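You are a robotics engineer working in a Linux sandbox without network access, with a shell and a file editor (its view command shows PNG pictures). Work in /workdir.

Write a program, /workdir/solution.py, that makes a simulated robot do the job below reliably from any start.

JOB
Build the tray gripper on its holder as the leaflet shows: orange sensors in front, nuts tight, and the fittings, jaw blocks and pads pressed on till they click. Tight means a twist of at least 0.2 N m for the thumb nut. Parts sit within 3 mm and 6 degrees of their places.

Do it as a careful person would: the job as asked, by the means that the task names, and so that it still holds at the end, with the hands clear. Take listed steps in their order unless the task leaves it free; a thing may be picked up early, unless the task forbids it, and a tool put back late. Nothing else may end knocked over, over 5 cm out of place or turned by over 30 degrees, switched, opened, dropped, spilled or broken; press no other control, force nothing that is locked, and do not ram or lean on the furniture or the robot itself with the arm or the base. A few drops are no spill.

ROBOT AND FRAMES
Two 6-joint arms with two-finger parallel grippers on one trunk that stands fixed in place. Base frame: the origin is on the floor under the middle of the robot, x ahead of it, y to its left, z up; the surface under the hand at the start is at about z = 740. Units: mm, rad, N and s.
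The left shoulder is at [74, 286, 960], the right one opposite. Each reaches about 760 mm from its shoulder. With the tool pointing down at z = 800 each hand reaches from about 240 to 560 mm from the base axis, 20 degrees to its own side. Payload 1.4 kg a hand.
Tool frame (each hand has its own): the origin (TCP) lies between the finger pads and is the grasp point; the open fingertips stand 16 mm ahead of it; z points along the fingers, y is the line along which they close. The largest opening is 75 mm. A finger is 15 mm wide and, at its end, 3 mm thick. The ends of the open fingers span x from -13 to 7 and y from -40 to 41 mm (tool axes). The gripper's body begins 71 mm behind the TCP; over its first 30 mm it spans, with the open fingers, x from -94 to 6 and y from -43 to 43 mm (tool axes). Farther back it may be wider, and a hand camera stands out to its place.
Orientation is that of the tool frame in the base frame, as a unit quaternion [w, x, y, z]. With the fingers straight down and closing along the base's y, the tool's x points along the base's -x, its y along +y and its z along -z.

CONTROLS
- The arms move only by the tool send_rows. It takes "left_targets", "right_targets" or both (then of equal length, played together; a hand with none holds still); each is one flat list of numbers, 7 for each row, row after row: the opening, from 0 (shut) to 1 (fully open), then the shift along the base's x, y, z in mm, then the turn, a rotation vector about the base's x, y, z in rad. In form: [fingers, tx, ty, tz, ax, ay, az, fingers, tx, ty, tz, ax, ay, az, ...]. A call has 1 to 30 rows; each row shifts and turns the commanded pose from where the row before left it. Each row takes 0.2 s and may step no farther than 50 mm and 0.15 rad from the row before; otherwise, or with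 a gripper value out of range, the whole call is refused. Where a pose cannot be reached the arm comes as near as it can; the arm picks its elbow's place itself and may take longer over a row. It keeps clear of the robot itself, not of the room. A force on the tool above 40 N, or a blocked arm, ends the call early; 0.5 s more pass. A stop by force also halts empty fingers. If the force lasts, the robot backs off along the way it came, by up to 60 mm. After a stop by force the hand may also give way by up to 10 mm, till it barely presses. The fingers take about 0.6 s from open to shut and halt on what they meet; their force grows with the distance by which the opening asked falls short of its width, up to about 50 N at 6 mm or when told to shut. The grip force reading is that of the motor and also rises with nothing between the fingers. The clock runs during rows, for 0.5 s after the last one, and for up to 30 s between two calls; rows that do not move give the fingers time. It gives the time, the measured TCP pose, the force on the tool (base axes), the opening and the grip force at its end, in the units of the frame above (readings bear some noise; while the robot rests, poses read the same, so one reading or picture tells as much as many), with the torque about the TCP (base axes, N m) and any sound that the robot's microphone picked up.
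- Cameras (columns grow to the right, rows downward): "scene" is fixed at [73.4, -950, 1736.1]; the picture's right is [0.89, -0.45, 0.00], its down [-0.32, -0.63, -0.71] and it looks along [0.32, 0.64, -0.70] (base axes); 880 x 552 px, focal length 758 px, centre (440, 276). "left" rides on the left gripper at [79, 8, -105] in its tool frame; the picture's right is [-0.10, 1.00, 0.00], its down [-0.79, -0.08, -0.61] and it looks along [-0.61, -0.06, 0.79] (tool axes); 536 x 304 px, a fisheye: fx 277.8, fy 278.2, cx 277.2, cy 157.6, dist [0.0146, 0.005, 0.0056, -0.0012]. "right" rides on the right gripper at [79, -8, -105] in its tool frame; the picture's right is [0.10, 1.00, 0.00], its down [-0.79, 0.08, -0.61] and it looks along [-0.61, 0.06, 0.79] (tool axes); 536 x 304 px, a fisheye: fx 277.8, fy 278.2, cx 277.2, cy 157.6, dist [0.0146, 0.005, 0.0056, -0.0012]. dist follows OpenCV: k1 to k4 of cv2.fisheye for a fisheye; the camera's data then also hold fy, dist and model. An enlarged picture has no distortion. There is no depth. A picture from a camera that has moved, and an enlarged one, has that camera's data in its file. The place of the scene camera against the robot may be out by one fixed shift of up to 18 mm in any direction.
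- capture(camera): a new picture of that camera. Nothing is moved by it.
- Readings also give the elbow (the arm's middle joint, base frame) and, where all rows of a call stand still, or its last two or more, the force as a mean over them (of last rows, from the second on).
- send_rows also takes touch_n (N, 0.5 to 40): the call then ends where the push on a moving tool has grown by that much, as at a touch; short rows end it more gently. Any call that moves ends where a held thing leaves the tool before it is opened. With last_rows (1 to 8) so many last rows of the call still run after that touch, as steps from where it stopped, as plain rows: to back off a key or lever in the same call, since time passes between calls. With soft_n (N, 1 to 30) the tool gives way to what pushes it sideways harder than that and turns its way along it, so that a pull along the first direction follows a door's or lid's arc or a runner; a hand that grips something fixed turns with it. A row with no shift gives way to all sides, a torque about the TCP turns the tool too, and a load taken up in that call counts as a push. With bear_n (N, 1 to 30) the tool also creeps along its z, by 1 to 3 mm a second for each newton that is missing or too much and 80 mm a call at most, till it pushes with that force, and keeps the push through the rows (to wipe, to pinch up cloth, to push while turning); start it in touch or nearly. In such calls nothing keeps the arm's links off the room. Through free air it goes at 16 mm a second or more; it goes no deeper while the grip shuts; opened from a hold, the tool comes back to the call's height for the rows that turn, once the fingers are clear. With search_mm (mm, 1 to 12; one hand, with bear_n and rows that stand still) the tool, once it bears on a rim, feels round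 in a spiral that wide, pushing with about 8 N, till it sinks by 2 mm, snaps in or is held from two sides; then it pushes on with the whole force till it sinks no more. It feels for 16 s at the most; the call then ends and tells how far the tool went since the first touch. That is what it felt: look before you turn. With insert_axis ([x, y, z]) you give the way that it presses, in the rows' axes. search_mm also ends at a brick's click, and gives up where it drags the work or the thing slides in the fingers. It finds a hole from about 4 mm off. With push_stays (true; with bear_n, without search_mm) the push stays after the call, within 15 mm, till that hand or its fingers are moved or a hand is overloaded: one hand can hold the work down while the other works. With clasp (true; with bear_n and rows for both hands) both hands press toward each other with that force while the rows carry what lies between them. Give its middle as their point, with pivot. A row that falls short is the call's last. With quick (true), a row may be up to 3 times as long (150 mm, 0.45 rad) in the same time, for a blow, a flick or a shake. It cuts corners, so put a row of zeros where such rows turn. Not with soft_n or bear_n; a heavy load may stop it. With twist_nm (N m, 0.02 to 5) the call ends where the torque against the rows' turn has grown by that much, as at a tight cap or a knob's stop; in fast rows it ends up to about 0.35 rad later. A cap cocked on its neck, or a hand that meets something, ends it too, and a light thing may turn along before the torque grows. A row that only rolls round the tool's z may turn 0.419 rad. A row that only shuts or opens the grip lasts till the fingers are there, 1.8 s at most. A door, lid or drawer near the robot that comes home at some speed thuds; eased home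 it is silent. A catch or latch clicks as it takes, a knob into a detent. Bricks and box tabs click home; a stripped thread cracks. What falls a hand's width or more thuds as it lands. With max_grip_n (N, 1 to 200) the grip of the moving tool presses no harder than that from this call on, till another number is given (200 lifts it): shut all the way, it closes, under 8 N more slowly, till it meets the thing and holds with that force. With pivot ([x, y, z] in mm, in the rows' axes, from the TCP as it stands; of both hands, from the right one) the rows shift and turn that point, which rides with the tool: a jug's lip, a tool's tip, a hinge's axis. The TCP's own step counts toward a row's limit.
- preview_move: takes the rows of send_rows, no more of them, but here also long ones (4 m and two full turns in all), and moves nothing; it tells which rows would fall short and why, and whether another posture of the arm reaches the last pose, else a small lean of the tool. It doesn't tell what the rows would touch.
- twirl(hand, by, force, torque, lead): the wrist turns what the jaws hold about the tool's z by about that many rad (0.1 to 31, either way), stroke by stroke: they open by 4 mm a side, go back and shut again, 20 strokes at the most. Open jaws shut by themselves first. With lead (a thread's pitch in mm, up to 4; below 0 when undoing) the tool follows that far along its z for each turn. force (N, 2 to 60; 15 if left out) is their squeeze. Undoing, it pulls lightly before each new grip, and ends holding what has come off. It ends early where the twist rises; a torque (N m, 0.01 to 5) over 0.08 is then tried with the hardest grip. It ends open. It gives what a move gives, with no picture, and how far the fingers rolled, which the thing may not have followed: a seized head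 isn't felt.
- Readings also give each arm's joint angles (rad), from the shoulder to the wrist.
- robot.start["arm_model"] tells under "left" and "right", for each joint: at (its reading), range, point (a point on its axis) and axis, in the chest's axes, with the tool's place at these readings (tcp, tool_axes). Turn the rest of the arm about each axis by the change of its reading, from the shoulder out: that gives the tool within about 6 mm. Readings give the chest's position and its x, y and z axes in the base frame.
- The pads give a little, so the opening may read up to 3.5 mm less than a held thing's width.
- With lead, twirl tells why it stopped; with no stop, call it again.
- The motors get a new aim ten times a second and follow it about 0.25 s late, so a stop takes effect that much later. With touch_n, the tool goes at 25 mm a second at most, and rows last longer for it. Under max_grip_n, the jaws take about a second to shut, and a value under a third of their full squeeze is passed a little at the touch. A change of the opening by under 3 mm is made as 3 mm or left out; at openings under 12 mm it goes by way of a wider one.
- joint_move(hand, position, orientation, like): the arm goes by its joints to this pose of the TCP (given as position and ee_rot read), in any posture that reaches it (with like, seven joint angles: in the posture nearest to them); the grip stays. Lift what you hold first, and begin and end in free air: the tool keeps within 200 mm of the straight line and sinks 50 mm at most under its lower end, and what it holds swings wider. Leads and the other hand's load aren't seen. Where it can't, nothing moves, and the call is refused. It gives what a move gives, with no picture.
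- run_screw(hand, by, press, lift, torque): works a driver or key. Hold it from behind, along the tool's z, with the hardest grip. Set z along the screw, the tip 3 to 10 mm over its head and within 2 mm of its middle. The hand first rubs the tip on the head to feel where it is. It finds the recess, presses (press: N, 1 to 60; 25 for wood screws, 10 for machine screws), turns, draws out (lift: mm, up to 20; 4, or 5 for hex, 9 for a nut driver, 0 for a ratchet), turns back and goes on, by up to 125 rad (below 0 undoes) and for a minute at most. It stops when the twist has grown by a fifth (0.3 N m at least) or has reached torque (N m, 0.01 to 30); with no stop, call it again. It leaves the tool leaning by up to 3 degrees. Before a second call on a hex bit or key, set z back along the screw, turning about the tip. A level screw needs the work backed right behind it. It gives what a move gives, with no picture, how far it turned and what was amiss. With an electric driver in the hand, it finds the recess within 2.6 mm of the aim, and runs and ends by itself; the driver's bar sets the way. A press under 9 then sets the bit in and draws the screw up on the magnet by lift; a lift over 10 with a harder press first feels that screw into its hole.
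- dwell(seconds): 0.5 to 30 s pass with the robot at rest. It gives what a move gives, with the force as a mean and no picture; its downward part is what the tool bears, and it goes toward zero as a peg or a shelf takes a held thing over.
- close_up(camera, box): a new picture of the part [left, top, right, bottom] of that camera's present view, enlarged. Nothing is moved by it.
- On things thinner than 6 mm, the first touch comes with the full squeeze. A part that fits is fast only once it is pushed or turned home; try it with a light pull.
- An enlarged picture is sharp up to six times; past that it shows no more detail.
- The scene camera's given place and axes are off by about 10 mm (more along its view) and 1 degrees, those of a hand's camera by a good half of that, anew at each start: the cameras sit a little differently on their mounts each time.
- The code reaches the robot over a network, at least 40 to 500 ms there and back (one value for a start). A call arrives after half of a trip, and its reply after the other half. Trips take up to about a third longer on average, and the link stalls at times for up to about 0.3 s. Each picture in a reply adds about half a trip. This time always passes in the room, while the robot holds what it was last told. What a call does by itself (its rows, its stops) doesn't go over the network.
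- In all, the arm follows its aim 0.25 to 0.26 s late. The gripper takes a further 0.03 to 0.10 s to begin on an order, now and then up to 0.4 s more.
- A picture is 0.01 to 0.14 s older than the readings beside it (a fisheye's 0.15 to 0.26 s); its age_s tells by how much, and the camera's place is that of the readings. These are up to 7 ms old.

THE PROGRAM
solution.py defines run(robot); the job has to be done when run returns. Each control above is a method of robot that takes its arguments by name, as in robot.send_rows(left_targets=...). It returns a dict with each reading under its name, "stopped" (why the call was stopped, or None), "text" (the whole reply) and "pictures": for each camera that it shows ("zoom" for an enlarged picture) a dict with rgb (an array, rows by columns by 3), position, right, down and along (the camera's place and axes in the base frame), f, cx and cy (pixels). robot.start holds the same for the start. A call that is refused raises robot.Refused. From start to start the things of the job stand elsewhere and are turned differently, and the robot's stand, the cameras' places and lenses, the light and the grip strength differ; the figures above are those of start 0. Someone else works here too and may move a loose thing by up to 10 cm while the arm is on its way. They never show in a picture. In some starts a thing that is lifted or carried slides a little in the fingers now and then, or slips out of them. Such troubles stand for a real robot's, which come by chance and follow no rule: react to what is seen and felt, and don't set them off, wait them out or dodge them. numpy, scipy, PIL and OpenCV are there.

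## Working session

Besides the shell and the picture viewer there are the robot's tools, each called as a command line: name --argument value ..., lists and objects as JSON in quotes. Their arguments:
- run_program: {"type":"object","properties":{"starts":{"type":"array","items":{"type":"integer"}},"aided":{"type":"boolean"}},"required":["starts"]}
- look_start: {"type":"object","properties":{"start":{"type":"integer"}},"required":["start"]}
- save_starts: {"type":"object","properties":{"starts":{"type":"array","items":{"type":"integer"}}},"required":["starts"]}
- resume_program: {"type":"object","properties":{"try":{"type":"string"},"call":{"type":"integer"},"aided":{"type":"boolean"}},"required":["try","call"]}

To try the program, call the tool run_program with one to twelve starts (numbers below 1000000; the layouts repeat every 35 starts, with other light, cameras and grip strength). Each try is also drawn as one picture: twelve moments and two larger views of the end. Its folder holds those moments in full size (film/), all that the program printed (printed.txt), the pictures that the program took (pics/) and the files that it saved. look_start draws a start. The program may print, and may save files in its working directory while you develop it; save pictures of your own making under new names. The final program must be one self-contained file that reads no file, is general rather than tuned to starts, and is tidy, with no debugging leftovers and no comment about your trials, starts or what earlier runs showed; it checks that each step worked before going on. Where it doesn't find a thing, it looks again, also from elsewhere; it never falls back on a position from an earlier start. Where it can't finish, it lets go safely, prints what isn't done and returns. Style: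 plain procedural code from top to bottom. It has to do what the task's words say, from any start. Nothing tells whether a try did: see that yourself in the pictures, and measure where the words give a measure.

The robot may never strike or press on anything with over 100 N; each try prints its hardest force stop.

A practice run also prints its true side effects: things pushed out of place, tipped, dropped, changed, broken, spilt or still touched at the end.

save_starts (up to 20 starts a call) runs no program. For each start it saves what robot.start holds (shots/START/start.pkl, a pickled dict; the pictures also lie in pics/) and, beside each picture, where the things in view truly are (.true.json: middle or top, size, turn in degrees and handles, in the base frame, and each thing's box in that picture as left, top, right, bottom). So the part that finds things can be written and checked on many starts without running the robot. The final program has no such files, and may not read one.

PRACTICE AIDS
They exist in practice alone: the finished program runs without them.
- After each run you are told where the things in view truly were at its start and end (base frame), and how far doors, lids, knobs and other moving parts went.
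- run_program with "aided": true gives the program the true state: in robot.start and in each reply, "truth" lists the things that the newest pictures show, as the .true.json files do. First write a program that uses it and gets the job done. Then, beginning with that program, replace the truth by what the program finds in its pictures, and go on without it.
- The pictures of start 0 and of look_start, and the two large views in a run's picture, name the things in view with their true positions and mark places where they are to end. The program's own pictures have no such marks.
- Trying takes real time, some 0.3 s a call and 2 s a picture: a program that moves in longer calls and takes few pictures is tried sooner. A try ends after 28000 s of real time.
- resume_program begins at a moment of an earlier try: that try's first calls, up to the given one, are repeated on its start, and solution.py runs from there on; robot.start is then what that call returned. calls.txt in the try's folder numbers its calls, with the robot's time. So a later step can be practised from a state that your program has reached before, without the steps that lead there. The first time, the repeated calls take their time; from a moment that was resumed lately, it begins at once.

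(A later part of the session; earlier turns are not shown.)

```bash
cd /workdir; cat src/70_motion.py; cat dev/lg.sh
```

```text
# ---------------------------------------------------------------------------------- moving

def tool_reading(reply, hand):
    w, x, y, z = reply[hand + "_ee_rot"]
    return frame(Rotation.from_quat([x, y, z, w]).as_matrix(), reply[hand + "_position"])


def listen(reply):
    """Counts the thuds, and the parts that have clicked home and not popped off again."""
    heard = str(reply.get("heard", ""))
    world["clicks"] += heard.count("snap") + heard.count("click") - heard.count("pop")
    world["thuds"] += "thud" in heard


def note(reply):
    """Takes over the readings of a reply."""
    for hand in HANDS:
        arm = world[hand]
        arm.update(read=tool_reading(reply, hand), gap=reply[hand + "_finger_gap"], force=np.array(reply[hand + "_force"]))
        if arm["holds"] and arm["gap"] < max(arm["width"] - 5, 1):
            forget(arm["holds"])
            arm["holds"] = None
    listen(reply)


def send(arm, frames=(), rest=1, shut=(), start=None, **options):
    """Sends the tool through frames, given as it would read them, with the fingers shut in those rows.
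    Its aim is taken to be at start, or else where it is. Gives the last reply."""
    hand, before = arm["name"], arm["read"]
    frames = np.array([before if start is None else start, *frames])
    steps = [np.r_[b[:3, 3] - a[:3, 3], turn_vector(b[:3, :3] @ a[:3, :3].T)] for a, b in zip(frames, frames[1:])]
    rows = []
    for i, step in enumerate(steps + [np.zeros(6)] * rest):
        parts = int(max(length(step[:3]) / 49, length(step[3:]) / .148) / (3 if options.get("quick") else 1)) + 1
        rows += [[arm["opening"] * (i not in shut), *map(float, step / parts)]] * parts
    for i in range(0, len(rows), 30):
        reply = world["robot"].send_rows(**{hand + "_targets": sum(rows[i:i + 30], [])}, **options)
        note(reply)
        if reply["stopped"]:
            break
    free = len(frames) > 1 and start is None and not reply["stopped"]
    q = joints_for(hand, frames if free else np.array([before, arm["read"]]), as_read=True)[0]
    for change in np.diff(q, axis=0):
        arm["lag"] = np.clip(arm["lag"] + change / .0016, -1, 1)
    shake(arm, np.abs(q[-1] - q[0]).max(), .02)
    return reply


def set_jaws(arm, gap):
    arm["opening"] = float(gap) / 75
    return send(arm)


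def glide(arm, goal, pace=14., **options):
    """Moves the tool straight to a frame, by that many mm a row."""
    start, end = arm["read"], reading_for(arm, goal)
    count = int(max(length(end[:3, 3] - start[:3, 3]) / pace, angle_between(start, end) / .08)) + 1
    return send(arm, between(start, end, count), **options)


def miss(arm, goal, point=16 * Z):
    """How far a point of the tool is from where it would be with the tool at goal, and the angle between the two."""
    T = pose(arm)
    return length(apply(T, point) - apply(goal, point)), angle_between(T, goal)


def creep(arm, goal, within, point=16 * Z):
    """Glides to a frame, and corrects once more if the joints' friction leaves the tool off it."""
    for _ in range(2):
        distance, angle = miss(arm, goal, point)
        if distance < within and angle < within * DEG:
            break
        share = 1 - .25 * (distance < 2)
        if glide(arm, pose(arm) @ twist(share * untwist(inverse(pose(arm)) @ goal)))["stopped"]:
            break


def push(arm, way, force, pace=3.):
    """Moves the tool by up to way, until it meets that force. Tells whether it did."""
    start, count = arm["read"], int(length(way) / pace) + 1
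    if send(arm, shift(np.outer(np.arange(1, count + 1) / count, way)) @ start, 0, touch_n=force)["stopped"]:
        return True
    beyond = start[:3, 3] + way - arm["read"][:3, 3]
    if length(beyond) > 2.5:
        send(arm, shift(np.outer([-.5, -1], beyond)) @ arm["read"], 0)
    return False


def lean(arm, force, point, ahead=0., wiggle=0.):
    """Goes a few mm ahead, presses with a point of the tool, wiggles sideways by so many mm, and eases off again.
    Each joint's aim is set off by just what it gives under that force, so nothing is twisted or pushed aside."""
    hand, as_read = arm["name"], arm["read"] @ inverse(pose(arm))
    force = as_read[:3, :3] @ force
    there = shift(ahead * unit(force)) @ arm["read"]
    q = joints_for(hand, there, as_read=True)[0]
    _, points, axes = skeleton(hand, q, as_read=True)
    give = np.cross(axes, apply(as_read, point) - points) @ force / STIFFNESS
    give = np.clip(q + give, np.minimum(q, LOWEST), np.maximum(q, HIGHEST)) - q
    count = int(max(length(force) / 6 + 1, np.abs(give).sum() / .1)) + 1
    aims = [*between(arm["read"], there, 2)] if ahead else []
    aims += [*skeleton(hand, q + np.outer(np.arange(1, count + 1) / count, give), as_read=True)[0]]
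    if wiggle:
        circle = turn(np.outer(np.arange(9) * 2 * np.pi / 5, unit(force))) @ unit(np.cross(force, X))
        aims += [*(shift(wiggle * np.r_[.5, .7, .8, .9, 1, 1, 1, 1, 0][:, None] * circle) @ aims[-1])]
    if not send(arm, aims, start=arm["read"])["stopped"]:
        send(arm, between(aims[-1], arm["read"], count), 0, start=aims[-1])


def follow(arm, path):
    """Goes along true joint values, more slowly round their corners and with a load. Tells whether it got through;
    where the arm is held back, its aim is taken back too."""
    hand, q, pace = arm["name"], [path[0]], 22 if arm["holds"] else 44
    for a, b in zip(path, path[1:]):
        T = skeleton(hand, np.linspace(a, b, 41))[0]
        turns = angle_between(T[1:], T[:-1])
        way = np.r_[0, np.cumsum(np.maximum(length(np.diff(T[:, :3, 3], axis=0)) / pace, turns / .13))]
        spent = np.r_[0, np.cumsum(np.diff(way) / np.minimum(.4 + .6 * np.minimum(way[1:], way[-1] - way[:-1]), 1))]
        q += list(np.linspace(a, b, 41)[0] + np.outer(
            np.interp(np.linspace(0, spent[-1], int(spent[-1]) + 2)[1:], spent, np.linspace(0, 1, 41)), b - a))
    biases = np.linspace(bias_of(arm), bias_of(arm, reading_for(arm, skeleton(hand, path[-1])[0])), len(q))
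    aims = skeleton(hand, np.array(q) - biases, as_read=True)[0][1:]
    reply = send(arm, aims, rest=2)
    short, at_limit = length(aims[-1][:3, 3] - arm["read"][:3, 3]), joints_for(hand, arm["read"], as_read=True)[1] < .04
    if not reply["stopped"] and (short > (6 if at_limit else 12) or "leant on" in reply["text"]):
        send(arm, [arm["read"]], start=aims[-1])
        return False
    return not reply["stopped"]


def travel(arm, goal, gap=None):
    """Takes the tool to a frame on a free way, with the other arm parked. Opens empty fingers to gap on the way."""
    other = other_arm(arm)
    if not other["parked"] and goal is not None:
        travel(other, None)
    arm["parked"] = goal is None
    goal = skeleton(arm["name"], PARKED[arm["name"]])[0] if goal is None else goal
    load = arm["holds"]
    if gap is not None and gap < arm["gap"] - 20:
        set_jaws(arm, gap)
    elif gap is not None:
        arm["opening"] = float(gap) / 75
    for _ in range(2):
        path = find_path(arm, goal, max(arm["gap"], gap or 0))
        if path is None or arm["holds"] is not load:
            return False
        if follow(arm, path) and miss(arm, goal)[0] < 6:
            return arm["holds"] is load
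    return False


# ---------------------------------------------------------------------------------- looking

def snap(arm, pixels=None, least=45):
    """A picture of an arm's camera: the whole view, or a close-up that takes in these pixels of it."""
    robot, hand = world["robot"], arm["name"]
    world["pictures"] += 1
    if pixels is None:
        reply = robot.capture(camera=hand)
    else:
        size = arm["lens"]["size"]
        low, high = np.clip(pixels.min(0), 0, size), np.clip(pixels.max(0), 0, size)
        half = int(np.clip((high - low).max() / 2 + 8, least, size[1] / 2))
        centre = np.clip((low + high) / 2, half, size - half).astype(int)
        reply = robot.close_up(camera=hand, box=np.r_[centre - half, centre + half].tolist())
    listen(reply)
    return read_picture(arm, reply["pictures"][hand if pixels is None else "zoom"])


def look_at(arm, points, but=(), least=70):
    """A close-up of points in the base frame, with the bearings that it gives taken in."""
    pic = snap(arm, project(arm["lens"], apply(inverse(pose(arm["camera"])), points)), least)
    observe_fingers(pic)
    take_bearings(pic, but)
    return pic


def corners_of(thing):
    return apply(pose(thing), SHAPES[thing["kind"]]["corners"])


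def missing():
    """The kinds of which some thing's place is not known, those that are easily told first. A fixture comes with its parts."""
    kinds = [kind for kind in KINDS if any(t["kind"] == kind and not t["known"] for t in world["things"])]
    return [kind for kind in kinds if not any(part == kind for fixture in kinds for part, _ in KIT.get(fixture, ()))]


def sight(arm, T, points, obstacles=None):
    """How well, from 0 to 1, an arm's camera sees points with the tool at the frames T. With obstacles, for one frame."""
    camera = T @ arm["camera"]["base"]
    seen = apply(inverse(camera), points)
    pixels = project(arm["lens"], seen)
    well = inside(arm["lens"], pixels, 25) * (pixels[..., 1] < arm["lens"]["centre"][1] + 20) * np.clip(1.7 - length(seen) / 300, 0, 1)
    return well if obstacles is None else well * ~hidden(camera[:3, 3], points, obstacles + [(hand_shape(75), T)])


def go_and_see(points, been, but=()):
    """Takes the camera that can do it best to a new place from which these points show. Gives its arm, or None."""
    views, obstacles = [], bodies(but)
    for arm in (world[hand] for hand in HANDS if not world[hand]["holds"]):
        q = world["random"].uniform((-1.4, -.4, .6, 0, -.8, -1.6), (1.4, 1.3, 2.4, 1.4, .8, 1.6), (6000, 6))
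        tools = skeleton(arm["name"], q)[0]
        eyes = tools @ arm["camera"]["base"]
        fine = (tools[:, 2, 3] > TABLE + 90) & (tools[:, 0, 3] > 240) & (eyes[:, 2, 2] < -.5)
        tools = tools[fine & np.all([length(eyes[:, :3, 3] - eye) > 110 for eye in been + [0 * Z]], axis=0)]
        tools = tools[np.argsort(-sight(arm, tools, points).mean(1) + .1 * length(tools[:, :3, 3] - points.mean(0)) / 300)[:60]]
        tools = tools[robot_clearance(arm["name"], tools, 75., bodies() + hazards(), 30) > 25][:14]
        views += [(sight(arm, T, points, obstacles).mean() + .05 * (not arm["parked"]), arm, T) for T in tools]
    for _, arm, T in sorted(views, key=lambda view: -view[0])[:3]:
        if travel(arm, T, 75):
            been.append(pose(arm["camera"])[:3, 3])
            return arm
    return None


def lookout_points():
    """The points of TABLE_GRID, lifted out of the fixtures."""
    covered = np.any([distance_to(body, apply(inverse(T), TABLE_GRID)) < 2 for body, T in bodies()], axis=0)
    return TABLE_GRID + 24 * covered[:, None] * Z


def inspect(arm, pic):
    """Recognises the fixtures in a whole view, and loose parts in close-ups of the spots that are left."""
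    observe_fingers(pic)
    if take_bearings(pic):
        forget_the_gone(pic)
    free = recognise(pic, [kind for kind in missing() if kind in FIXTURES])
    note_table(pic)
    eye = pose(arm["camera"])[:3, 3]
    world["unseen"] *= 1 - .8 * sight(arm, pose(arm), lookout_points(), bodies())
    for pixels, _ in blobs(pic, (free > 1) & (pic["colours"][0][..., GREEN] == 0))[:14]:
        distance = length(table_points(pic, pixels).mean(0) - eye)
        if not missing() or distance > 480 or (free[tuple(pixels.astype(int).T[::-1])] > 0).mean() < .4:
            continue
        close = snap(arm, pixels, int(np.clip(18000 / distance, 45, 70)))
        take_bearings(close)
        recognise(close, missing())
        free = open_pixels(pic)


def inspect_for(arm, pic, thing):
    """Takes close-ups of the places in a whole view at which a fallen part may lie."""
    body, tried = SHAPES[thing["kind"]], []
    for fit in fallen_fits(pic, thing["kind"], []):
        place = apply(fit["T"], body["middle"])
        if len(tried) < 4 and all(length(place - other) > 30 for other in tried):
            tried.append(place)
            if find_fallen(look_at(arm, apply(fit["T"], body["corners"]), least=55), thing, [fit["T"]]):
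                return


def viewpoints():
    """Tool frames, high over the table, from which the cameras see all of it."""
    rows = ((270, 990, 0), (400, 975, 12), (500, 955, 28))
    order = ((0, 170), (0, 420), (1, 420), (1, 170), (2, 170), (2, 420))
    return [(world[hand], shift((rows[i][0], side * y, rows[i][1])) @ about(Y, (180 - rows[i][2]) * DEG))
            for hand, side in (("right", -1), ("left", 1)) for i, y in order]


def survey():
    """Looks over the whole table for all things."""
    for arm, T in viewpoints():
        if missing() and travel(arm, T, 75):
            inspect(arm, snap(arm))
    seek(FIXTURES, 20)
    seek(KINDS, 4)


def seek(kinds, views):
    """Looks where missing things are most likely to be, from ever new places, ever more widely and less strictly,
    until all of these kinds are found."""
    been = []
    for view in range(views):
        lost = [t for t in world["things"] if t["kind"] in kinds and t["kind"] in missing() and not t["known"]]
        if not lost:
            return
        points = lookout_points()
        odds = sum(.05 if t["last"] is None else .004 + np.exp(-.5 * (length((points - t["last"])[:, :2]) / 75) ** 2) for t in lost)
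        odds = (odds * world["unseen"]) ** (8 / (8 + view)) * (within_table(points) > -1)
        del been[:-12]
        if arm := go_and_see(world["random"].choice(points, 120, p=odds / odds.sum()), been):
            pic = snap(arm)
            inspect(arm, pic)
            for thing in lost:
                if not thing["known"] and thing["kind"] not in FIXTURES:
                    inspect_for(arm, pic, thing)
        world["lenience"] = min(world["lenience"] + .015, .1)


#!/bin/bash
# dev/lg.sh RUN [from-call to-call]  : compact log
f=$(ls -d /workdir/runs/$1*|head -1)/log.txt
awk -v a=${2:-0} -v b=${3:-99999} '{c=substr($2,2)+0; if(c>=a&&c<=b)print}' $f | grep -v -E "TRUTH|EST |travel True|> travel|> plan|> settle|TEXT stops so far|> lean_in|> push_in|> check_load|check_load True" | sed "s/ \+/ /g; s/\[ /[/g; s/{'stops so far[^}]*}//; s/^ \?[0-9.]* //; s/send_ //; s/ T \[[^]]*\]//" | cut -c1-${W:-240}
```

```bash
cd /workdir; W=200 dev/lg.sh 027_start54 760 820
```

```text
c760 PIC 245 r zoom f1162
c760 fit jaw n76 e0.91 c0.88 s1.7 r5 [-1. 0.9 0.4] 0.1deg
c760 fit jaw n74 e0.84 c1.00 s0.7 r1 [0.3 -0. 0.2] 0.2deg
c760 fit sensor n86 e0.79 c0.72 s0.5 r1 [-0.1 0. -0.2] 0.1deg
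c760 fit sensor n85 e0.60 c0.76 s2.1 r1 [0.3 -0.1 0.2] 0.1deg
c760 fit head n39 e0.85 c1.00 s0.9 r1 [-0.1 0.1 0.1] 0.2deg
c760 fit pin n49 e0.78 c1.00 s1.7 r4 [0.2 -0.4 0.8] 0.7deg
c760 fit pad n67 e0.75 c1.00 s1.6 r2 [-0.2 0. -0.1] 0.9deg
c760 fit pad wide n67 e0.87 c1.00 s1.5 r12 [-0.1 0.6 0.7] 1.2deg
c760 < bring [0. 0. 0.] yaw0.0 tilt0.0 
c760 > find_mouth left pad [0. 0. 0.] yaw0.0 tilt0.0
c760 > aim left pad [0. 0. 0.] yaw0.0 tilt0.0
c761 l n3 o0 [0.6 -0.2 -24.6] {'touch_n': 8} -> t1202.9 [527.0, 228.1, 960.6] F [1.2, -0.4, 0.0] gap 15.0 55.5 
c762 PIC 246 l zoom f738
c762 fit jaw n27 e0.74 c1.00 s0.4 r13 [-0.7 0.7 0.2] 0.3deg
c762 fit jaw wobble n27 e0.74 c1.00 s0.3 r25 [-0.8 0.7 0.3] 0.4deg
c762 fit nut n50 e0.96 c1.00 s0.2 r15 [-0.5 0.7 0.6] 0.1deg
c762 fit fitting n44 e0.89 c1.00 s0.6 r2 [-0.5 0.2 1. ] 0.3deg
c762 fit pin n25 e0.92 c1.00 s0.6 r2 [0.2 -0.1 -0.4] 0.4deg
c762 fit plate n92 e0.90 c1.00 s0.1 r12 [-0.2 0.2 0.2] 0.4deg
c762 fit pad n58 e0.78 c0.76 s2.9 r5 [0.6 -0.2 -1.1] 0.7deg
c762 fit pad wide n58 e0.86 c0.78 s0.1 r23 [0.3 0. -0.5] 0.3deg
c763 PIC 247 r zoom f1158
c763 fit jaw n94 e0.93 c0.91 s1.2 r1 [0. 0.1 -0. ] 0.1deg
c763 fit jaw n75 e0.89 c0.97 s0.5 r1 [0.2 -0. 0.1] 0.1deg
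c763 fit head n58 e0.86 c1.00 s0.8 r1 [-0.1 -0. -0.1] 0.1deg
c763 fit sensor n86 e0.72 c0.72 s0.3 r1 [0. 0. -0.1] 0.0deg
c763 fit sensor n85 e0.68 c0.76 s2.3 r1 [0.3 -0.2 0.1] 0.1deg
c763 fit pad n83 e0.77 c1.00 s2.6 r2 [-0.2 0.1 0.6] 0.4deg
c763 fit pad wide n83 e0.86 c1.00 s2.8 r12 [0.6 2.5 0.5] 1.6deg
c763 < aim True 
c764 l n2 o0 [-0.2 -0.4 -0.8] -> t1205.0 [527.4, 227.5, 959.1] F [1.3, -0.5, 0.5] gap 15.0 56.4 
c765 l n2 o0 [-0.4 0.1 0.3] -> t1206.0 [527.9, 226.6, 959.7] F [-0.4, -0.2, -0.3] gap 15.0 56.0 
c766 l n15 o0 [-5.5 0.4 -8.9] -> t1209.6 [527.5, 225.5, 957.7] F [-1.3, 0.8, 8.0] gap 15.0 55.4 
c767 l n3 o0 [5.1 -1.5 6.9] -> t1210.8 [527.7, 225.2, 958.6] F [0.9, -0.6, 1.7] gap 15.0 55.6 
c767 < lean_in 11.29 [1. -2.4 11.3] yaw-0.3 tilt0.8
c767 > aim left pad [0. 0. 0.] yaw0.0 tilt0.0
c768 l n2 o0 [-0. 0.1 2.2] -> t1211.9 [528.4, 225.3, 959.9] F [-0.7, 0.2, 0.0] gap 15.0 56.3 
c769 PIC 248 l zoom f717
c769 fit jaw n28 e0.89 c0.78 s1.6 r14 [-0.3 2.2 0.5] 0.6deg
c769 fit nut n51 e0.96 c1.00 s1.9 r2 [0.1 -0.3 0.7] 0.4deg
c769 fit fitting n47 e0.89 c1.00 s0.6 r2 [-0.4 0.1 0.7] 0.2deg
c769 fit pin n25 e0.92 c1.00 s0.6 r2 [0.4 -0.2 -0.4] 0.2deg
c769 fit buffer n29 e0.90 c1.00 s0.5 r1 [0.2 -0.1 -0.3] 0.2deg
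c769 fit pad n58 e0.86 c0.78 s1.2 r5 [0.5 -0. -0.6] 0.2deg
c770 PIC 249 r zoom f1158
c770 fit jaw n94 e0.89 c0.91 s1.3 r0 [0.1 0.1 0. ] 0.1deg
c770 fit jaw n74 e0.81 c1.00 s0.6 r1 [0.1 0. -0. ] 0.0deg
c770 fit head n58 e0.90 c1.00 s0.7 r1 [-0.1 -0. -0.1] 0.1deg
c770 fit sensor n86 e0.79 c0.62 s0.3 r1 [0. 0. -0.1] 0.0deg
c770 fit sensor n85 e0.64 c0.76 s2.1 r0 [0.3 -0.1 0.1] 0.1deg
c770 fit pad n83 e0.66 c1.00 s2.0 r1 [0.3 0. 0.2] 0.3deg
c770 fit pad wide n81 e0.84 c1.00 s3.4 r12 [0.5 0.8 0.1] 1.8deg
c770 fit pad wide n82 e0.84 c1.00 s3.4 r23 [0.4 0.7 0.1] 1.9deg
c770 < aim True 
c771 l n2 o0 [-1.3 3.5 -0.5] -> t1214.0 [526.7, 228.7, 957.9] F [0.1, -0.2, -1.1] gap 15.0 55.9 
c772 l n2 o0 [0.4 0.4 1. ] -> t1215.0 [527.4, 229.4, 959.7] F [-0.9, 0.3, -0.6] gap 15.0 56.0 
c773 l n15 o0 [-5.6 0.4 -9. ] -> t1218.7 [524.3, 229.1, 950.9] F [-1.2, 0.6, -0.4] gap 15.0 56.2 
c774 l n3 o0 [2.5 -0.7 0.2] -> t1219.9 [524.6, 229.8, 950.8] F [1.2, 0.8, 0.4] gap 15.0 55.6 
c774 < lean_in 3.21 [-3. 1.1 3.2] yaw0.3 tilt1.0
c774 < find_mouth True 
c774 > slide_in left pad
c775 l n5 o0 [0.1 -0.3 -14.4] {'touch_n': 6} -> t1221.3 [528.9, 228.6, 949.4] F [-2.7, 0.4, -0.8] gap 15.0 55.6 row 4: TOUCH 
c775 < push_in 2.05 [1.7 0.3 2. ] yaw0.2 tilt0.5
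c775 < slide_in True 
c776 l n5 o0 [-13.5 1.3 -12.3] -> t1223.0 [527.9, 228.2, 946.5] F [0.5, -0.1, 12.6] gap 15.0 56.0 
c777 l n4 o0 [12.5 -1.7 9.4] -> t1224.4 [528.9, 228.0, 947.8] F [-1.2, -0.2, 3.0] gap 15.0 55.6 
c777 < lean_in 0.59 [1.7 0. 0.6] yaw0.2 tilt0.2
c778 l n6 o0 [-18.8 1.8 -16.7] -> t1226.2 [526.9, 228.4, 944.2] F [-0.4, 1.1, 19.2] gap 15.0 56.5 {'heard': 'snap', 'stops so far': '3, the hardest at 45 N'}
c778 TEXT heard: snap | stops so far: 3, the hardest at 45 N
c779 l n5 o0 [16.8 -1.4 13.1] -> t1227.8 [528.3, 228.3, 946.1] F [-2.9, -1.4, 8.1] gap 15.0 55.9 
c779 < lean_in -1.32 [0.8 0.2 -1.3] yaw0.2 tilt0.3
c780 l n1 o26 [0. 0. 0.] -> t1228.9 [528.3, 228.3, 942.9] F [-0.4, 0.7, 0.4] gap 26.0 0.1 
c781 l n5 o26 [-18.7 1.6 37.4] -> t1230.5 [507.2, 230.4, 977.0] F [0.3, 0.0, -0.5] gap 26.0 0.0 
c781 > find_on_seat left pad pad [0. 0. 0.] yaw0.0 tilt0.0
c781 > look_at_seat left pad pad 3 0.5
c782 PIC 250 l zoom f982
c782 fit plate n50 e0.64 c1.00 s0.5 r20 [2.4 0.4 1. ] 1.1deg
c782 fit pad n70 e0.79 c1.00 s0.7 r27 [0.1 1. 0.7] 1.1deg
c782 fit pad wide n70 e0.76 c1.00 s0.9 r47 [1. 1.3 1.7] 2.9deg
c783 PIC 251 r zoom f1162
c783 fit jaw n94 e0.67 c0.93 s2.0 r0 [0.3 -0. -0.1] 0.1deg
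c783 fit jaw wobble n95 e0.83 c0.91 s0.9 r20 [0.8 -0.1 -0.1] 0.2deg
c783 fit jaw n72 e0.86 c1.00 s0.4 r2 [0.4 0.3 0. ] 0.2deg
c783 fit sensor n86 e0.78 c0.76 s0.3 r1 [0. 0.1 -0.1] 0.0deg
c783 fit sensor n85 e0.56 c0.76 s1.8 r1 [0.1 -0.3 0.4] 0.0deg
c783 fit head n39 e0.87 c1.00 s0.6 r1 [-0.1 -0. 0.1] 0.1deg
c783 fit pin n49 e0.84 c1.00 s0.8 r1 [-0. -0.6 0.4] 0.7deg
c783 fit pad n90 e0.73 c1.00 s1.9 r2 [0.3 -0.5 0.3] 0.6deg
c783 fit pad wide n70 e0.83 c1.00 s0.7 r20 [0.9 -0.2 0.5] 2.6deg
c783 < look_at_seat True [0.1 -0. 0.3] yaw-0.1 tilt0.7
c783 < find_on_seat True [0.1 -0. 0.3] yaw-0.1 tilt0.7
c783 < install True 
c783 > make_fast pad pad
c783 < make_fast True 
c783 > straighten pad pad
c784 l n3 o32 [2.5 -3.5 8.5] -> t1232.7 [510.6, 227.1, 987.8] F [-1.5, -0.2, -0.6] gap 32.0 0.1 
c785 l n5 o32 [17.2 -0.6 -38.3] {'touch_n': 8} -> t1235.2 [525.3, 225.8, 949.2] F [0.1, 0.0, 0.0] gap 32.0 0.1 
c786 PIC 252 l zoom f1003
c786 fit pad n70 e0.93 c0.80 s6.0 r6 [1.1 -0.9 -0.4] 0.3deg
c787 PIC 253 r zoom f703
c787 fit holder n172 e0.77 c0.82 s0.3 r0 [-0.2 -0.4 -0. ] 0.1deg
c787 fit holder wobble n172 e0.78 c0.81 s0.1 r13 [-0.2 -0.2 -0.1] 0.1deg
c787 fit jaw n103 e0.82 c1.00 s0.7 r0 [0.3 0.7 -0.2] 0.1deg
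c787 fit jaw n95 e0.78 c0.88 s0.9 r0 [0.2 0.2 -0. ] 0.1deg
c787 fit head n85 e0.86 c1.00 s0.6 r0 [-0.3 -0.3 -0.1] 0.1deg
c787 fit adapter n45 e0.91 c0.69 s1.1 r0 [0. 0. -0.] 0.1deg
c788 l n2 o32 [2.7 1.8 -1.9] -> t1237.0 [527.8, 228.0, 947.5] F [-0.1, -0.5, 0.0] gap 32.0 0.1 
c789 l n2 o32 [0.4 -0.7 0.4] -> t1238.0 [529.2, 227.2, 947.5] F [-1.3, -0.2, 0.0] gap 32.0 0.0 
c790 l n1 o0 [0. 0. 0.] -> t1239.0 [529.2, 227.1, 947.7] F [-0.3, -0.2, -1.4] gap 15.2 55.7 
c791 l n1 o32 [0. 0. 0.] -> t1240.1 [529.2, 227.1, 947.7] F [0.1, -0.6, 0.0] gap 32.2 0.0 
c792 l n5 o32 [-18.5 2.1 37.5] -> t1241.7 [511.3, 229.1, 983.3] F [0.5, 0.7, 0.0] gap 32.2 0.1 
c792 > look_at_seat left pad pad 1
c793 PIC 254 l zoom f971
c793 fit plate n26 e0.54 c1.00 s3.2 r11 [0. 2.1 -0.1] 2.3deg
c793 fit pad n90 e0.77 c1.00 s9.5 r16 [-0. -5.8 -0.5] 3.7deg
c793 fit pad wide n90 e0.81 c1.00 s6.4 r42 [3.6 -6.4 -3.3] 4.9deg
c794 PIC 255 r zoom f1171
c794 fit jaw n83 e0.78 c0.91 s0.9 r1 [-0. 0.2 -0. ] 0.1deg
c794 fit jaw wobble n82 e0.83 c0.91 s0.6 r20 [0.1 0.4 -0.1] 0.1deg
c794 fit jaw n74 e0.86 c1.00 s0.2 r1 [0.1 0.1 -0. ] 0.1deg
c794 fit sensor n86 e0.84 c0.79 s0.4 r1 [-0.1 0.2 -0.1] 0.0deg
c794 fit sensor n85 e0.60 c0.76 s1.1 r1 [0.1 -0.1 0.1] 0.1deg
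c794 fit head n38 e0.87 c1.00 s0.9 r1 [-0.2 0.1 0. ] 0.1deg
c794 fit pin n59 e0.73 c1.00 s0.8 r1 [-0.1 -0.4 0.2] 0.6deg
c794 fit pad n89 e0.69 c1.00 s8.5 r1 [0.6 -1.2 -0.1] 0.4deg
c794 fit pad wide n90 e0.72 c1.00 s0.3 r20 [0.7 -0.8 -0.2] 1.6deg
c794 < look_at_seat True [0.2 -0. 0.3] yaw-0.2 tilt1.0
c795 l n3 o32 [-1.1 -1.8 1.2] -> t1244.0 [509.2, 227.2, 985.9] F [1.8, 0.1, 0.8] gap 32.2 0.0 
c796 l n4 o32 [19. -0.4 -36.4] {'touch_n': 8} -> t1246.4 [527.7, 226.4, 951.9] F [0.6, 0.0, 0.7] gap 32.2 0.2 
c797 PIC 256 l zoom f993
c797 fit buffer n32 e0.88 c0.45 s0.4 r5 [-0.3 0.4 -0.2] 0.1deg
c797 fit buffer wobble n33 e0.85 c0.43 s0.1 r25 [-0.2 0.4 -0.3] 0.1deg
c797 fit plate n33 e0.85 c1.00 s1.4 r6 [0.2 0.7 0.1] 0.1deg
c797 fit pad n72 e0.79 c0.78 s4.2 r5 [0.7 0.5 -0.2] 0.4deg
c798 PIC 257 r zoom f701
c798 fit holder n171 e0.77 c0.80 s0.3 r0 [-0.1 -0.3 0. ] 0.1deg
c798 fit holder wobble n171 e0.77 c0.80 s0.1 r13 [-0.1 -0.2 -0.1] 0.1deg
c798 fit jaw n104 e0.81 c1.00 s0.7 r0 [0.3 0.6 -0.2] 0.2deg
c798 fit jaw n86 e0.77 c0.86 s1.0 r0 [0.1 0.2 0.1] 0.1deg
c798 fit head n84 e0.86 c1.00 s0.4 r0 [-0.2 -0.2 -0.1] 0.0deg
c798 fit adapter n45 e0.91 c0.62 s1.3 r0 [-0. 0.1 -0. ] 0.1deg
c799 l n2 o32 [0.7 1.3 -4.2] -> t1248.4 [528.1, 227.0, 946.5] F [-2.7, 0.7, -0.9] gap 32.2 0.1 
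c800 l n2 o32 [0.3 -0.2 1.2] -> t1249.5 [530.1, 227.2, 947.8] F [-1.4, 1.2, -0.6] gap 32.2 0.1 
c801 l n1 o0 [0. 0. 0.] -> t1250.5 [529.5, 227.9, 946.6] F [-0.8, -0.5, -0.8] gap 15.3 56.0 
c802 l n1 o32 [0. 0. 0.] -> t1251.5 [529.3, 227.9, 947.1] F [-1.0, 0.5, -0.5] gap 32.3 0.2 
c803 l n5 o32 [-18.5 -0.1 37.5] -> t1253.1 [511.8, 227.3, 985.0] F [-0.8, 0.5, 0.0] gap 32.3 0.0 
c803 > look_at_seat left pad pad 1
c804 PIC 258 l zoom f967
c804 fit buffer n31 e0.48 c0.08 s0.5 r5 [-0.4 0.1 -0.2] 0.3deg
c804 fit buffer wobble n28 e0.50 c0.05 s2.3 r24 [-5.4 2.4 -3.7] 1.0deg
c804 fit plate n25 e0.72 c1.00 s2.7 r11 [0.1 1.4 0. ] 2.3deg
c804 fit pad n70 e0.91 c1.00 s6.5 r16 [-0.9 4.3 -0.4] 2.3deg
c805 PIC 259 r zoom f1166
c805 fit jaw n93 e0.90 c0.91 s0.9 r0 [0.1 0.2 -0.1] 0.1deg
c805 fit jaw n74 e0.85 c1.00 s0.2 r1 [0.1 0.1 -0. ] 0.1deg
c805 fit sensor n86 e0.76 c0.66 s0.5 r0 [-0. 0.1 -0.1] 0.1deg
c805 fit sensor n85 e0.61 c0.76 s1.0 r1 [0.1 -0.1 0.1] 0.0deg
c805 fit head n38 e0.87 c1.00 s0.7 r1 [-0.1 -0. 0. ] 0.1deg
c805 fit pin n55 e0.82 c1.00 s0.4 r1 [-0. -0.2 0.2] 0.6deg
c805 fit pad n90 e0.70 c1.00 s0.8 r1 [-0.1 0.1 -0.2] 0.1deg
c805 fit pad wide n70 e0.64 c1.00 s0.6 r20 [-0.5 0.3 0.1] 2.5deg
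c805 < look_at_seat True [0.2 -0. 0.2] yaw-0.2 tilt0.7
c805 < straighten None 
c805 < fit_part True 
c805 > review
c805 > look_at_seat right buffer buffer 3
c806 PIC 260 r zoom f1346
c806 fit jaw n103 e0.87 c1.00 s0.8 r1 [0.1 0.5 -0.1] 0.1deg
c806 fit holder n89 e0.64 c0.93 s0.3 r1 [0.1 -0. 0.1] 0.1deg
c806 fit head n69 e0.93 c1.00 s0.6 r1 [-0.2 -0.3 -0. ] 0.1deg
c806 fit adapter n45 e0.96 c1.00 s0.9 r1 [-0.1 0. -0. ] 0.1deg
c806 fit sensor n85 e0.61 c0.76 s1.1 r1 [0.2 -0. 0.1] 0.1deg
c806 fit jaw n35 e0.71 c0.79 s0.2 r0 [-0. 0.1 -0. ] 0.0deg
c806 fit buffer n60 e0.68 c0.97 s0.4 r1 [0. 0.1 0. ] 0.1deg
c806 fit buffer wide n60 e0.85 c1.00 s0.8 r22 [0.7 1.4 -0.3] 0.4deg
c807 PIC 261 l zoom f1096
c807 fit jaw n47 e0.70 c1.00 s7.1 r5 [-0.1 -1.7 1. ] 0.4deg
c807 fit jaw wobble n48 e0.75 c1.00 s0.8 r34 [0.3 -2.3 0.6] 0.5deg
c807 fit nut n58 e0.86 c1.00 s0.4 r2 [0. 0. 0.2] 0.2deg
c807 fit fitting n36 e0.78 c1.00 s0.4 r1 [0.1 0. 0.1] 0.1deg
c807 fit plate n78 e0.97 c1.00 s2.9 r2 [-0.3 -0.2 0.1] 0.2deg
c807 fit buffer n63 e0.71 c1.00 s0.1 r13 [0.1 -0.2 0. ] 0.3deg
c807 fit buffer wide n63 e0.70 c1.00 s0.1 r36 [0.5 -0.5 -0.4] 0.3deg
c807 < look_at_seat True [0.2 -0.2 0.1] yaw-0.0 tilt0.2
c807 > make_fast buffer buffer
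c807 < make_fast True 
c808 l n11 o32 [-237.9 155.1 24.8] -> t1257.9 [273.7, 385.7, 1008.2] F [0.0, 0.9, 0.2] gap 32.3 0.0 
c808 > look_at_seat left buffer buffer 3
c809 PIC 262 l zoom f1504
c809 fit jaw n97 e0.73 c0.98 s2.1 r7 [-0.1 -0.9 0.3] 0.3deg
c809 fit jaw wobble n96 e0.78 c0.98 s1.2 r26 [0.4 -1.2 0.1] 0.3deg
c809 fit sensor n86 e0.84 c1.00 s1.2 r1 [0.1 0. 0.2] 0.1deg
c809 fit head n40 e0.85 c1.00 s4.2 r1 [-0.2 0.4 -0.3] 0.1deg
c809 fit pin n60 e0.82 c0.91 s3.1 r1 [0.2 0.3 0.3] 0.2deg
c809 fit fitting n62 e0.79 c1.00 s2.1 r1 [-0.2 -0.2 -0. ] 0.3deg
c809 fit buffer n42 e0.93 c0.94 s0.2 r1 [0. 0.1 -0.1] 0.2deg
c810 PIC 263 r zoom f1208
c810 fit holder n131 e0.73 c0.86 s0.6 r4 [0.3 -0.3 -0.4] 0.2deg
c810 fit holder wobble n131 e0.73 c0.85 s0.4 r22 [0.3 -0.3 -0.4] 0.2deg
c810 fit jaw n104 e0.88 c1.00 s0.8 r1 [0.4 0.9 -0.2] 0.1deg
c810 fit jaw n94 e0.80 c0.91 s1.2 r1 [0.4 0.2 0.1] 0.2deg
c810 fit head n85 e0.88 c1.00 s0.2 r1 [-0.2 -0.2 0. ] 0.1deg
c810 fit adapter n44 e0.93 c0.92 s0.7 r1 [-0. 0.1 0. ] 0.1deg
c810 fit buffer n43 e0.72 c1.00 s1.0 r1 [0.2 -0. -0.3] 0.1deg
c810 fit buffer wide n44 e0.80 c1.00 s1.0 r20 [-0. -0.8 0.3] 3.5deg
c810 < look_at_seat True [0.2 0.2 0.2] yaw-0.0 tilt0.5
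c810 > make_fast buffer buffer
c810 < make_fast True 
c810 > look_at_seat right sensor sensor 3
c811 PIC 264 r zoom f1179
c811 fit holder n172 e0.68 c0.78 s0.1 r1 [-0.2 -0.2 0.1] 0.0deg
c811 fit holder wobble n171 e0.66 c0.77 s0.1 r22 [-0.2 -0.3 0.1] 0.1deg
c811 fit jaw n103 e0.87 c1.00 s0.7 r1 [0.3 0.7 -0.1] 0.1deg
c811 fit jaw n94 e0.81 c0.91 s1.3 r1 [0.1 0.2 0.1] 0.1deg
c811 fit head n85 e0.87 c1.00 s0.4 r1 [-0.3 -0.3 0.1] 0.1deg
c811 fit adapter n45 e0.96 c0.77 s0.8 r1 [-0. 0.1 0. ] 0.1deg
c811 fit sensor n85 e0.61 c0.76 s2.0 r1 [0.2 -0.1 0.2] 0.1deg
c811 fit sensor wide n85 e0.68 c0.76 s1.8 r22 [-0.8 -2. 1.3] 4.5deg
c812 PIC 265 l zoom f1379
c812 fit jaw n101 e0.71 c1.00 s4.7 r1 [-0.5 -0.2 0.1] 0.1deg
c812 fit jaw wobble n100 e0.76 c1.00 s1.2 r21 [0.3 -1.4 -0.4] 0.1deg
c812 fit block n66 e0.86 c1.00 s4.1 r1 [-0.8 0. -0.3] 0.1deg
c812 fit stand n54 e0.80 c0.97 s1.2 r1 [-0.1 -0.1 0. ] 0.2deg
c812 fit nut n89 e0.90 c0.91 s3.1 r1 [-0.3 -0.2 0.2] 0.1deg
c812 fit head n28 e0.82 c1.00 s1.1 r1 [-0.1 -0. -0.1] 0.1deg
c812 fit sensor n86 e0.91 c1.00 s4.4 r10 [0.4 1.2 0.3] 3.7deg
c812 < look_at_seat True [0.2 0.1 0.2] yaw-0.0 tilt0.8
c812 > make_fast sensor sensor
c812 < make_fast True 
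c812 > look_at_seat left sensor sensor 3
c813 PIC 266 l zoom f1460
c813 fit jaw n102 e0.87 c0.98 s1.9 r1 [0.2 -0.3 0. ] 0.2deg
c813 fit head n81 e0.88 c1.00 s0.8 r1 [-0.1 -0. -0.1] 0.1deg
c813 fit holder n64 e0.67 c0.94 s2.0 r1 [-0.2 -0.2 0. ] 0.1deg
c813 fit jaw n47 e0.87 c1.00 s2.2 r1 [-0.2 -0.2 0. ] 0.1deg
c813 fit adapter n45 e0.89 c0.54 s2.1 r1 [-0.2 -0.2 0.1] 0.1deg
c813 fit sensor n86 e0.84 c1.00 s1.8 r1 [-0. -0.1 0.2] 0.1deg
c813 fit sensor wide n86 e0.83 c1.00 s0.1 r28 [-0.4 0.2 0.5] 1.0deg
c814 PIC 267 r zoom f1052
c814 fit holder n125 e0.76 c0.80 s1.0 r3 [-0.5 -0.2 -0.3] 0.2deg
c814 fit holder wobble n126 e0.76 c0.80 s0.1 r20 [-0.4 0. -0.4] 0.1deg
c814 fit jaw n93 e0.87 c0.89 s0.9 r2 [0. 0.3 0.1] 0.1deg
c814 fit jaw n62 e0.94 c1.00 s0.4 r1 [0.3 0.4 -0. ] 0.2deg
c814 fit head n57 e0.95 c1.00 s0.6 r1 [-0.1 0. -0.1] 0.1deg
c814 fit adapter n41 e0.95 c0.69 s0.8 r1 [0. 0.1 0. ] 0.1deg
c814 fit sensor n86 e0.78 c0.59 s0.3 r1 [-0.1 0.1 -0. ] 0.1deg
c814 fit sensor wide n86 e0.86 c0.59 s0.6 r20 [-0.1 0. 0.4] 3.0deg
c814 < look_at_seat True [0.1 -0. -0.1] yaw-0.0 tilt1.9
c814 > make_fast sensor sensor
c814 < make_fast True 
c814 > look_at_seat right pin pin 3
c815 PIC 268 r zoom f1272
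c815 fit holder n172 e0.63 c0.80 s0.1 r9 [-0.1 -0.5 -0.5] 0.1deg
c815 fit holder wobble n172 e0.63 c0.80 s0.1 r25 [-0.2 -0.7 -0.4] 0.1deg
c815 fit jaw n110 e0.85 c1.00 s0.5 r8 [0.6 0.7 -0.8] 0.2deg
c815 fit head n85 e0.89 c1.00 s0.2 r1 [-0.3 -0.5 0.1] 0.1deg
c815 fit jaw n53 e0.74 c0.88 s0.4 r1 [0.1 0.3 0.1] 0.1deg
c815 fit adapter n40 e0.93 c0.77 s0.5 r1 [0.1 0.2 0. ] 0.1deg
c815 fit sensor n85 e0.58 c0.76 s1.9 r1 [-0.3 0.2 0. ] 0.5deg
c815 fit nut n63 e0.95 c0.62 s0.1 r1 [0.1 -0. 0. ] 0.2deg
c815 fit pin n61 e0.82 c1.00 s0.6 r1 [-0.1 -0.4 0.2] 0.6deg
c815 fit pin wide n61 e0.87 c1.00 s0.4 r22 [-0.8 -1.9 0.8] 1.9deg
c816 PIC 269 l zoom f1408
c816 fit jaw n109 e0.80 c0.98 s4.8 r1 [-0.2 -0.3 0. ] 0.0deg
c816 fit jaw wobble n105 e0.80 c0.98 s1.6 r22 [0.4 -1.1 -0.2] 0.2deg
c816 fit stand n54 e0.81 c1.00 s0.5 r1 [0. -0. -0.] 0.2deg
c816 fit sensor n86 e0.91 c1.00 s1.1 r1 [-0.1 -0.1 -0. ] 0.8deg
c816 fit head n41 e0.98 c1.00 s1.1 r1 [-0.1 -0.1 -0. ] 0.1deg
c816 fit nut n87 e0.90 c0.87 s1.1 r1 [-0.2 -0.1 0.1] 0.1deg
c816 < look_at_seat True [0.3 0.3 0.2] yaw-0.0 tilt1.7
c816 > make_fast pin pin
c816 < make_fast True 
c816 > look_at_seat left pin pin 3
c817 PIC 270 l zoom f1450
c817 fit jaw n105 e0.72 c0.98 s2.1 r1 [0.1 -0.1 0. ] 0.1deg
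c817 fit jaw wobble n101 e0.80 c1.00 s1.6 r24 [1.1 -0.6 -0.3] 0.2deg
c817 fit head n64 e0.91 c1.00 s2.0 r1 [-0.9 0.8 0. ] 0.3deg
c817 fit holder n54 e0.70 c0.91 s0.2 r1 [-0.1 -0. -0.1] 0.1deg
c817 fit sensor n86 e0.86 c1.00 s1.3 r5 [0.2 0.7 -0.2] 2.1deg
c817 fit adapter n20 e0.75 c0.56 s1.0 r1 [-0.1 0. -0.1] 0.1deg
c817 fit fitting n62 e0.81 c1.00 s0.9 r1 [-0.3 -0. 0.2] 0.2deg
c817 fit pin n60 e0.73 c0.91 s1.6 r1 [-0.1 0.3 0.4] 0.3deg
c817 fit pin wide n60 e0.90 c0.89 s0.5 r28 [-0.3 0.7 0.9] 2.2deg
c818 PIC 271 r zoom f1116
c818 fit holder n151 e0.68 c0.80 s0.4 r1 [-0.1 -0.3 -0. ] 0.1deg
c818 fit holder wobble n152 e0.66 c0.80 s0.0 r21 [0. -0.1 -0.2] 0.1deg
c818 fit jaw n94 e0.84 c0.91 s1.1 r1 [0.4 0.3 -0.1] 0.1deg
c818 fit jaw n79 e0.89 c1.00 s0.2 r1 [0.3 0.3 -0.1] 0.1deg
c818 fit head n74 e0.85 c1.00 s0.4 r1 [-0.2 -0.2 -0. ] 0.0deg
c818 fit adapter n45 e0.93 c0.69 s1.0 r0 [0. 0.1 -0. ] 0.1deg
c818 < look_at_seat True [0. 0. 1.] yaw0.0 tilt2.6
c818 > make_fast pin pin
c818 < make_fast True 
c818 < review None 
c818 missing []
```

```bash
cd /workdir; cat dev/hook.py | head -150; grep -E "TRUTH|EST " runs/027_start54/log.txt | tail -5 | cut -c1-400
```

```text
# ---- dev hook
import os,pickle,time,json,traceback,sys
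NAMES={'adapter plate':'adapter','gripper head':'head','dowel pin':'dowel','finger plate':'plate','lock pin':'pin','tray sensor':'sensor','rubber buffer':'buffer','thumb nut':'nut','air fitting':'fitting','jaw block':'jaw','finger pad':'pad'}
np.set_printoptions(precision=2,suppress=True,linewidth=200)
D=dict(calls=0,t0=time.time(),pic=None,key=None,truth={},clock=0,depth=0,n=0)
_log=open('log.txt','w',buffering=1)
def L(*a): print(f"{time.time()-D['t0']:6.1f} c{D['calls']}"+' '*(1+D['depth']),*a,file=_log)
def _key(r): return 'k%.1f_%d_%d'%(r['clock'],sum(r['left_position'])*10,sum(r['right_position'])*10)
def _nearest(r):
    import glob
    fs=sorted(glob.glob('/workdir/snaps/k*.pkl'),key=os.path.getmtime)[::-1];best=None
    for f in fs:
        c,a,b=map(float,os.path.basename(f)[1:-4].split('_'))
        if abs(a-sum(r['left_position'])*10)<60 and abs(b-sum(r['right_position'])*10)<60:
            w=pickle.load(open(f,'rb'));d=sum(length(w[h]['read'][:3,3]-r[h+'_position']) for h in HANDS)+abs(c-r['clock'])/100
            if best is None or d<best[0]: best=(d,f,w)
    L('RESUME',best[:2]);return best[2]
def overlay(pic,rgb):
    im=cv2.convertScaleAbs(np.asarray(rgb)[...,::-1].copy(),alpha=1.25)
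    for t in things()+[pic['arm']]:
        body=pic['hand'] if t['kind']=='hand' else SHAPES[t['kind']]
        C=relation(t,pic['arm']['camera'])[0]
        if not inside(pic,project(pic,apply(C,body['edges'][::3,:3]))).any(): continue
        p,d,_=in_view(pic,body,C,bodies(but=[t]))
        col=(0,0,255) if t.get('seen')==pic['no'] else (0,255,255)
        for a in project(pic,apply(C,p)): cv2.circle(im,tuple(int(v) for v in a*16),14,col,-1,cv2.LINE_AA,4)
    return im
def flush():
    if D['pic'] is not None:
        pic,rgb,n=D['pic'];D['pic']=None;os.makedirs('ov',exist_ok=True)
        cv2.imwrite('ov/%03d.jpg'%n,overlay(pic,rgb),[1,88])
def desc(T): return f"{T[:3,3].round(1)} yaw{np.arctan2(T[1,0],T[0,0])/DEG:.1f} tilt{np.arccos(np.clip(T[2,2],-1,1))/DEG:.1f}"
class Rob:
    def __init__(s,r): s.r=r;s.start=r.start;s.Refused=r.Refused
    def __getattr__(s,name):
        def f(**k):
            if time.time()-D['t0']>D.get('cap',5400) or D['n']>D.get('pics',420): raise KeyError('dev cap')
            flush();r=D['via'](s.r,name,k) if 'via' in D else getattr(s.r,name)(**k);D['calls']+=1
            if 'pictures' in r and r['pictures']: D['shown']=r.get('truth')
            for t in r.get('truth') or []: D['truth'].setdefault(NAMES.get(t['name'],t['name']),{})[tuple(t.get('centre',()))]=t
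            D['last']=r
            if 'clock' in r:
                D['key']=_key(r);D['keycall']=D['calls'];D['clock']=r['clock']
                h=k.get('hand') or ('left' if 'left_targets' in k else 'right');rows=np.reshape(k.get(h+'_targets',np.zeros(7)),(-1,7))
                opt={a:(np.round(b,2).tolist() if isinstance(b,list) else b) for a,b in k.items() if 'targets' not in a}
                known=('left','right','clock','chest','stopped','text','pictures','truth')
                extra={a:b for a,b in r.items() if not a.startswith(known)}
                L(name[:5],h[0],f"n{len(rows)} o{rows[0,0]*75:.0f}",rows[:,1:4].sum(0).round(1),opt or '','->',f"t{r['clock']:.1f}",r[h+'_position'],'F',r[h+'_force'],'T',r[h+'_torque'],'gap',r[h+'_finger_gap'],r[h+'_gripper_force'],(r['stopped'] or '').replace('; the commanded pose is now the measured one',' [reset]').replace("the force on the tool changed by as much as was asked; the commanded pose now lies on the row's line, as far along as the tool got",'TOUCH').replace('stopped in ','').replace(' (right hand)','').replace(' (left hand)',''),extra or '')
                tx=[l for l in r['text'].split('\n') if l.strip() and not l.startswith(('left','right','clock','chest','stopped'))]
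                tx+=[l for l in r['text'].split('\n') if 'since the first' in l and l not in tx]
                if tx: L('   TEXT',' | '.join(tx)[:700])
            elif 'heard' in r['text']: L('   TEXT',r['text'][:300])
            return r
        return f
_rp=read_picture
def read_picture(arm,data):
    flush();pic=_rp(arm,data);D['n']+=1;D['pic']=(pic,data['rgb'],D['n']);pic['no']=world['pictures'];L('PIC',D['n'],arm['name'][0],'fish' if 'dist' in pic else 'zoom f%.0f'%pic['f'][0])
    if os.path.exists('/workdir/dev/KEEP'):
        os.makedirs('st',exist_ok=True);pickle.dump((_state(),arm['name'],{**{k:v for k,v in data.items() if k!='rgb'},'truth':D.get('shown')},cv2.imencode('.png',np.asarray(data['rgb']))[1]),open('st/%03d.pkl'%D['n'],'wb'))
    return pic
_tf=try_fit
def try_fit(pic,thing,*extra):
    f=_tf(pic,thing,*extra)
    if f:
        C=relation(thing,pic['arm']['camera'])[0];m=SHAPES[thing['kind']]['middle'];d=pose(pic['arm']['camera'])[:3,:3]@(apply(f['C'],m)-apply(C,m))
        L('   fit',thing['kind'],('wide' if extra[0][thing['at']].any() else 'wobble') if extra else '',f"n{f['count']} e{f['edges']:.2f} c{f['colours']:.2f} s{f['surprise']:.1f} r{f['reach']:.0f}",d.round(1),f"{length(turn_vector(C[:3,:3].T@f['C'][:3,:3]))/DEG:.1f}deg")
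    return f
def _state():
    w={k:v for k,v in world.items() if k not in('robot','grips')};w['P']=w['P'].copy();return w
def _short(a):
    if isinstance(a,dict): return a.get('name') or a.get('kind') or ('leg' if 'grip' in a else 'pic')
    if isinstance(a,np.ndarray): return desc(a) if a.shape==(4,4) else a.round(2) if a.size<7 else 'arr'
    return round(a,2) if isinstance(a,float) else a if isinstance(a,(int,str,bool,type(None),np.bool_)) else type(a).__name__
def trace(name,snap=False,after=None):
    g=globals()
    if name not in g: return
    f=g[name]
    def w(*a,**k):
        if snap and D['key']:
            os.makedirs('/workdir/snaps',exist_ok=True);pickle.dump(_state(),open(f"/workdir/snaps/{D['key']}.pkl",'wb'));L('SNAP call',D['keycall'])
        L('>',name,*[_short(x) for x in a]);D['depth']+=1
        try: r=f(*a,**k)
        finally: D['depth']-=1
        L('<',name,_short(r),after(r,*a) if after else '');return r
    g[name]=w
trace('settle',after=lambda r,p,t,f:f"{desc(pose(t))} mid {middle(t).round(1)} n{f['count']} e{f['edges']:.2f} c{f['colours']:.2f} sc{f['scale']:.2f}")
for _n in('survey','travel','take','set_down','install','tighten','twist_home','put_away','slide_in','find_mouth','bring','press_on_top','check_load','go_and_see','make_fast','nudge','straighten','aim','review','make_way'): trace(_n)
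trace('find_fallen',after=lambda r,p,t,s:f"{desc(pose(t))} mid {middle(t).round(1)} on {t['on'] and t['on']['kind']}" if r else '')
trace('push_in',after=lambda r,arm,step,f:desc(inverse(seat_of(step))@pose(arm['holds'])) if arm['holds'] else '')
trace('lean_in',after=lambda r,arm,step,*f:desc(inverse(seat_of(step))@pose(arm['holds'])) if arm['holds'] else '')
trace('find_on_seat',after=lambda r,arm,t,step,*a:desc(inverse(seat_of(step))@pose(t)))
trace('forget')
trace('look_at_seat',after=lambda r,arm,t,step,*d:desc(inverse(seat_of(step))@pose(t)))
trace('fit_part',True)
def tdesc(T): return f"t{np.degrees(np.arccos(np.clip(-T[2,2],-1,1)))*(1 if T[2,0]<=0.01 else -1):.0f}s{np.degrees(np.arcsin(np.clip(abs(T[2,1]),0,1))):.0f}"
def _leg(t,r): return f"{middle(t).round()} cost{r['cost']:.1f} {r['arm']['name']} w{r['width']} sl{r['slack']} sk{r['skew'][0]/DEG:.0f},{r['skew'][1]/DEG:.0f} {tdesc(pose(t)@r['spin']@r['grip'])}>{tdesc(r['target']@r['grip'])} "+('final' if r['final'] else desc(r['target']))
trace('next_leg',after=lambda r,*a:_leg(*r) if r else '')
trace('way_aside',after=lambda r,t:_leg(t,r) if r else '')
def report():
    for t in things():
        tr=D['truth'].get(t['kind']);m=middle(t)
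        if tr:
            c=min(tr,key=lambda c:length(m-c));L('TRUTH',t['kind'],desc(pose(t)),'err',(m-c).round(1),'true',c,tr[c].get('yaw'),tr[c].get('tilt'))
        else: L('EST',t['kind'],desc(pose(t)))
    L('missing',missing());print('missing',missing())
def main(): build();finish()
def run(robot):
    rob=Rob(robot)
    try:
        if robot.start.get('clock',0)>0:
            world.clear();world.update(_nearest(robot.start),robot=rob,grips={});note(robot.start);D['key']=_key(robot.start);D['keycall']=0
        else: begin(rob)
        main()
    except Exception: L(traceback.format_exc());print(traceback.format_exc()[-900:])
    flush();report();print('real %.0f s, clock %.0f, calls %d, pics %d'%(time.time()-D['t0'],D['clock'],D['calls'],D['n']))
2436.4 c818  TRUTH plate [532.5  73.4 834.6] yaw0.8 tilt1.6 err [ 0.7 -0.1  0.6] true (532.0, 75.0, 889.0) -89.0 0
2436.4 c818  TRUTH pin [532.4  86.1 845. ] yaw0.4 tilt91.7 err [ 1.6 -1.4  0.4] true (531.0, 67.0, 844.0) 10.0 92
2436.4 c818  TRUTH pin [530.4 211.6 844.6] yaw0.7 tilt92.1 err [ 1.2  0.1 -0.2] true (529.0, 232.0, 844.0) 170.0 92
2436.4 c818  TRUTH pad [532.8  75.9 934.5] yaw0.9 tilt2.6 err [0.7 1.3 0.8] true (532.0, 75.0, 943.0) 91.0 1
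2436.4 c818  TRUTH pad [530.4 225.3 934.4] yaw-1.1 tilt1.1 err [ -0.6 147.5   0.7] true (531.0, 78.0, 943.0) 91.0 2
```

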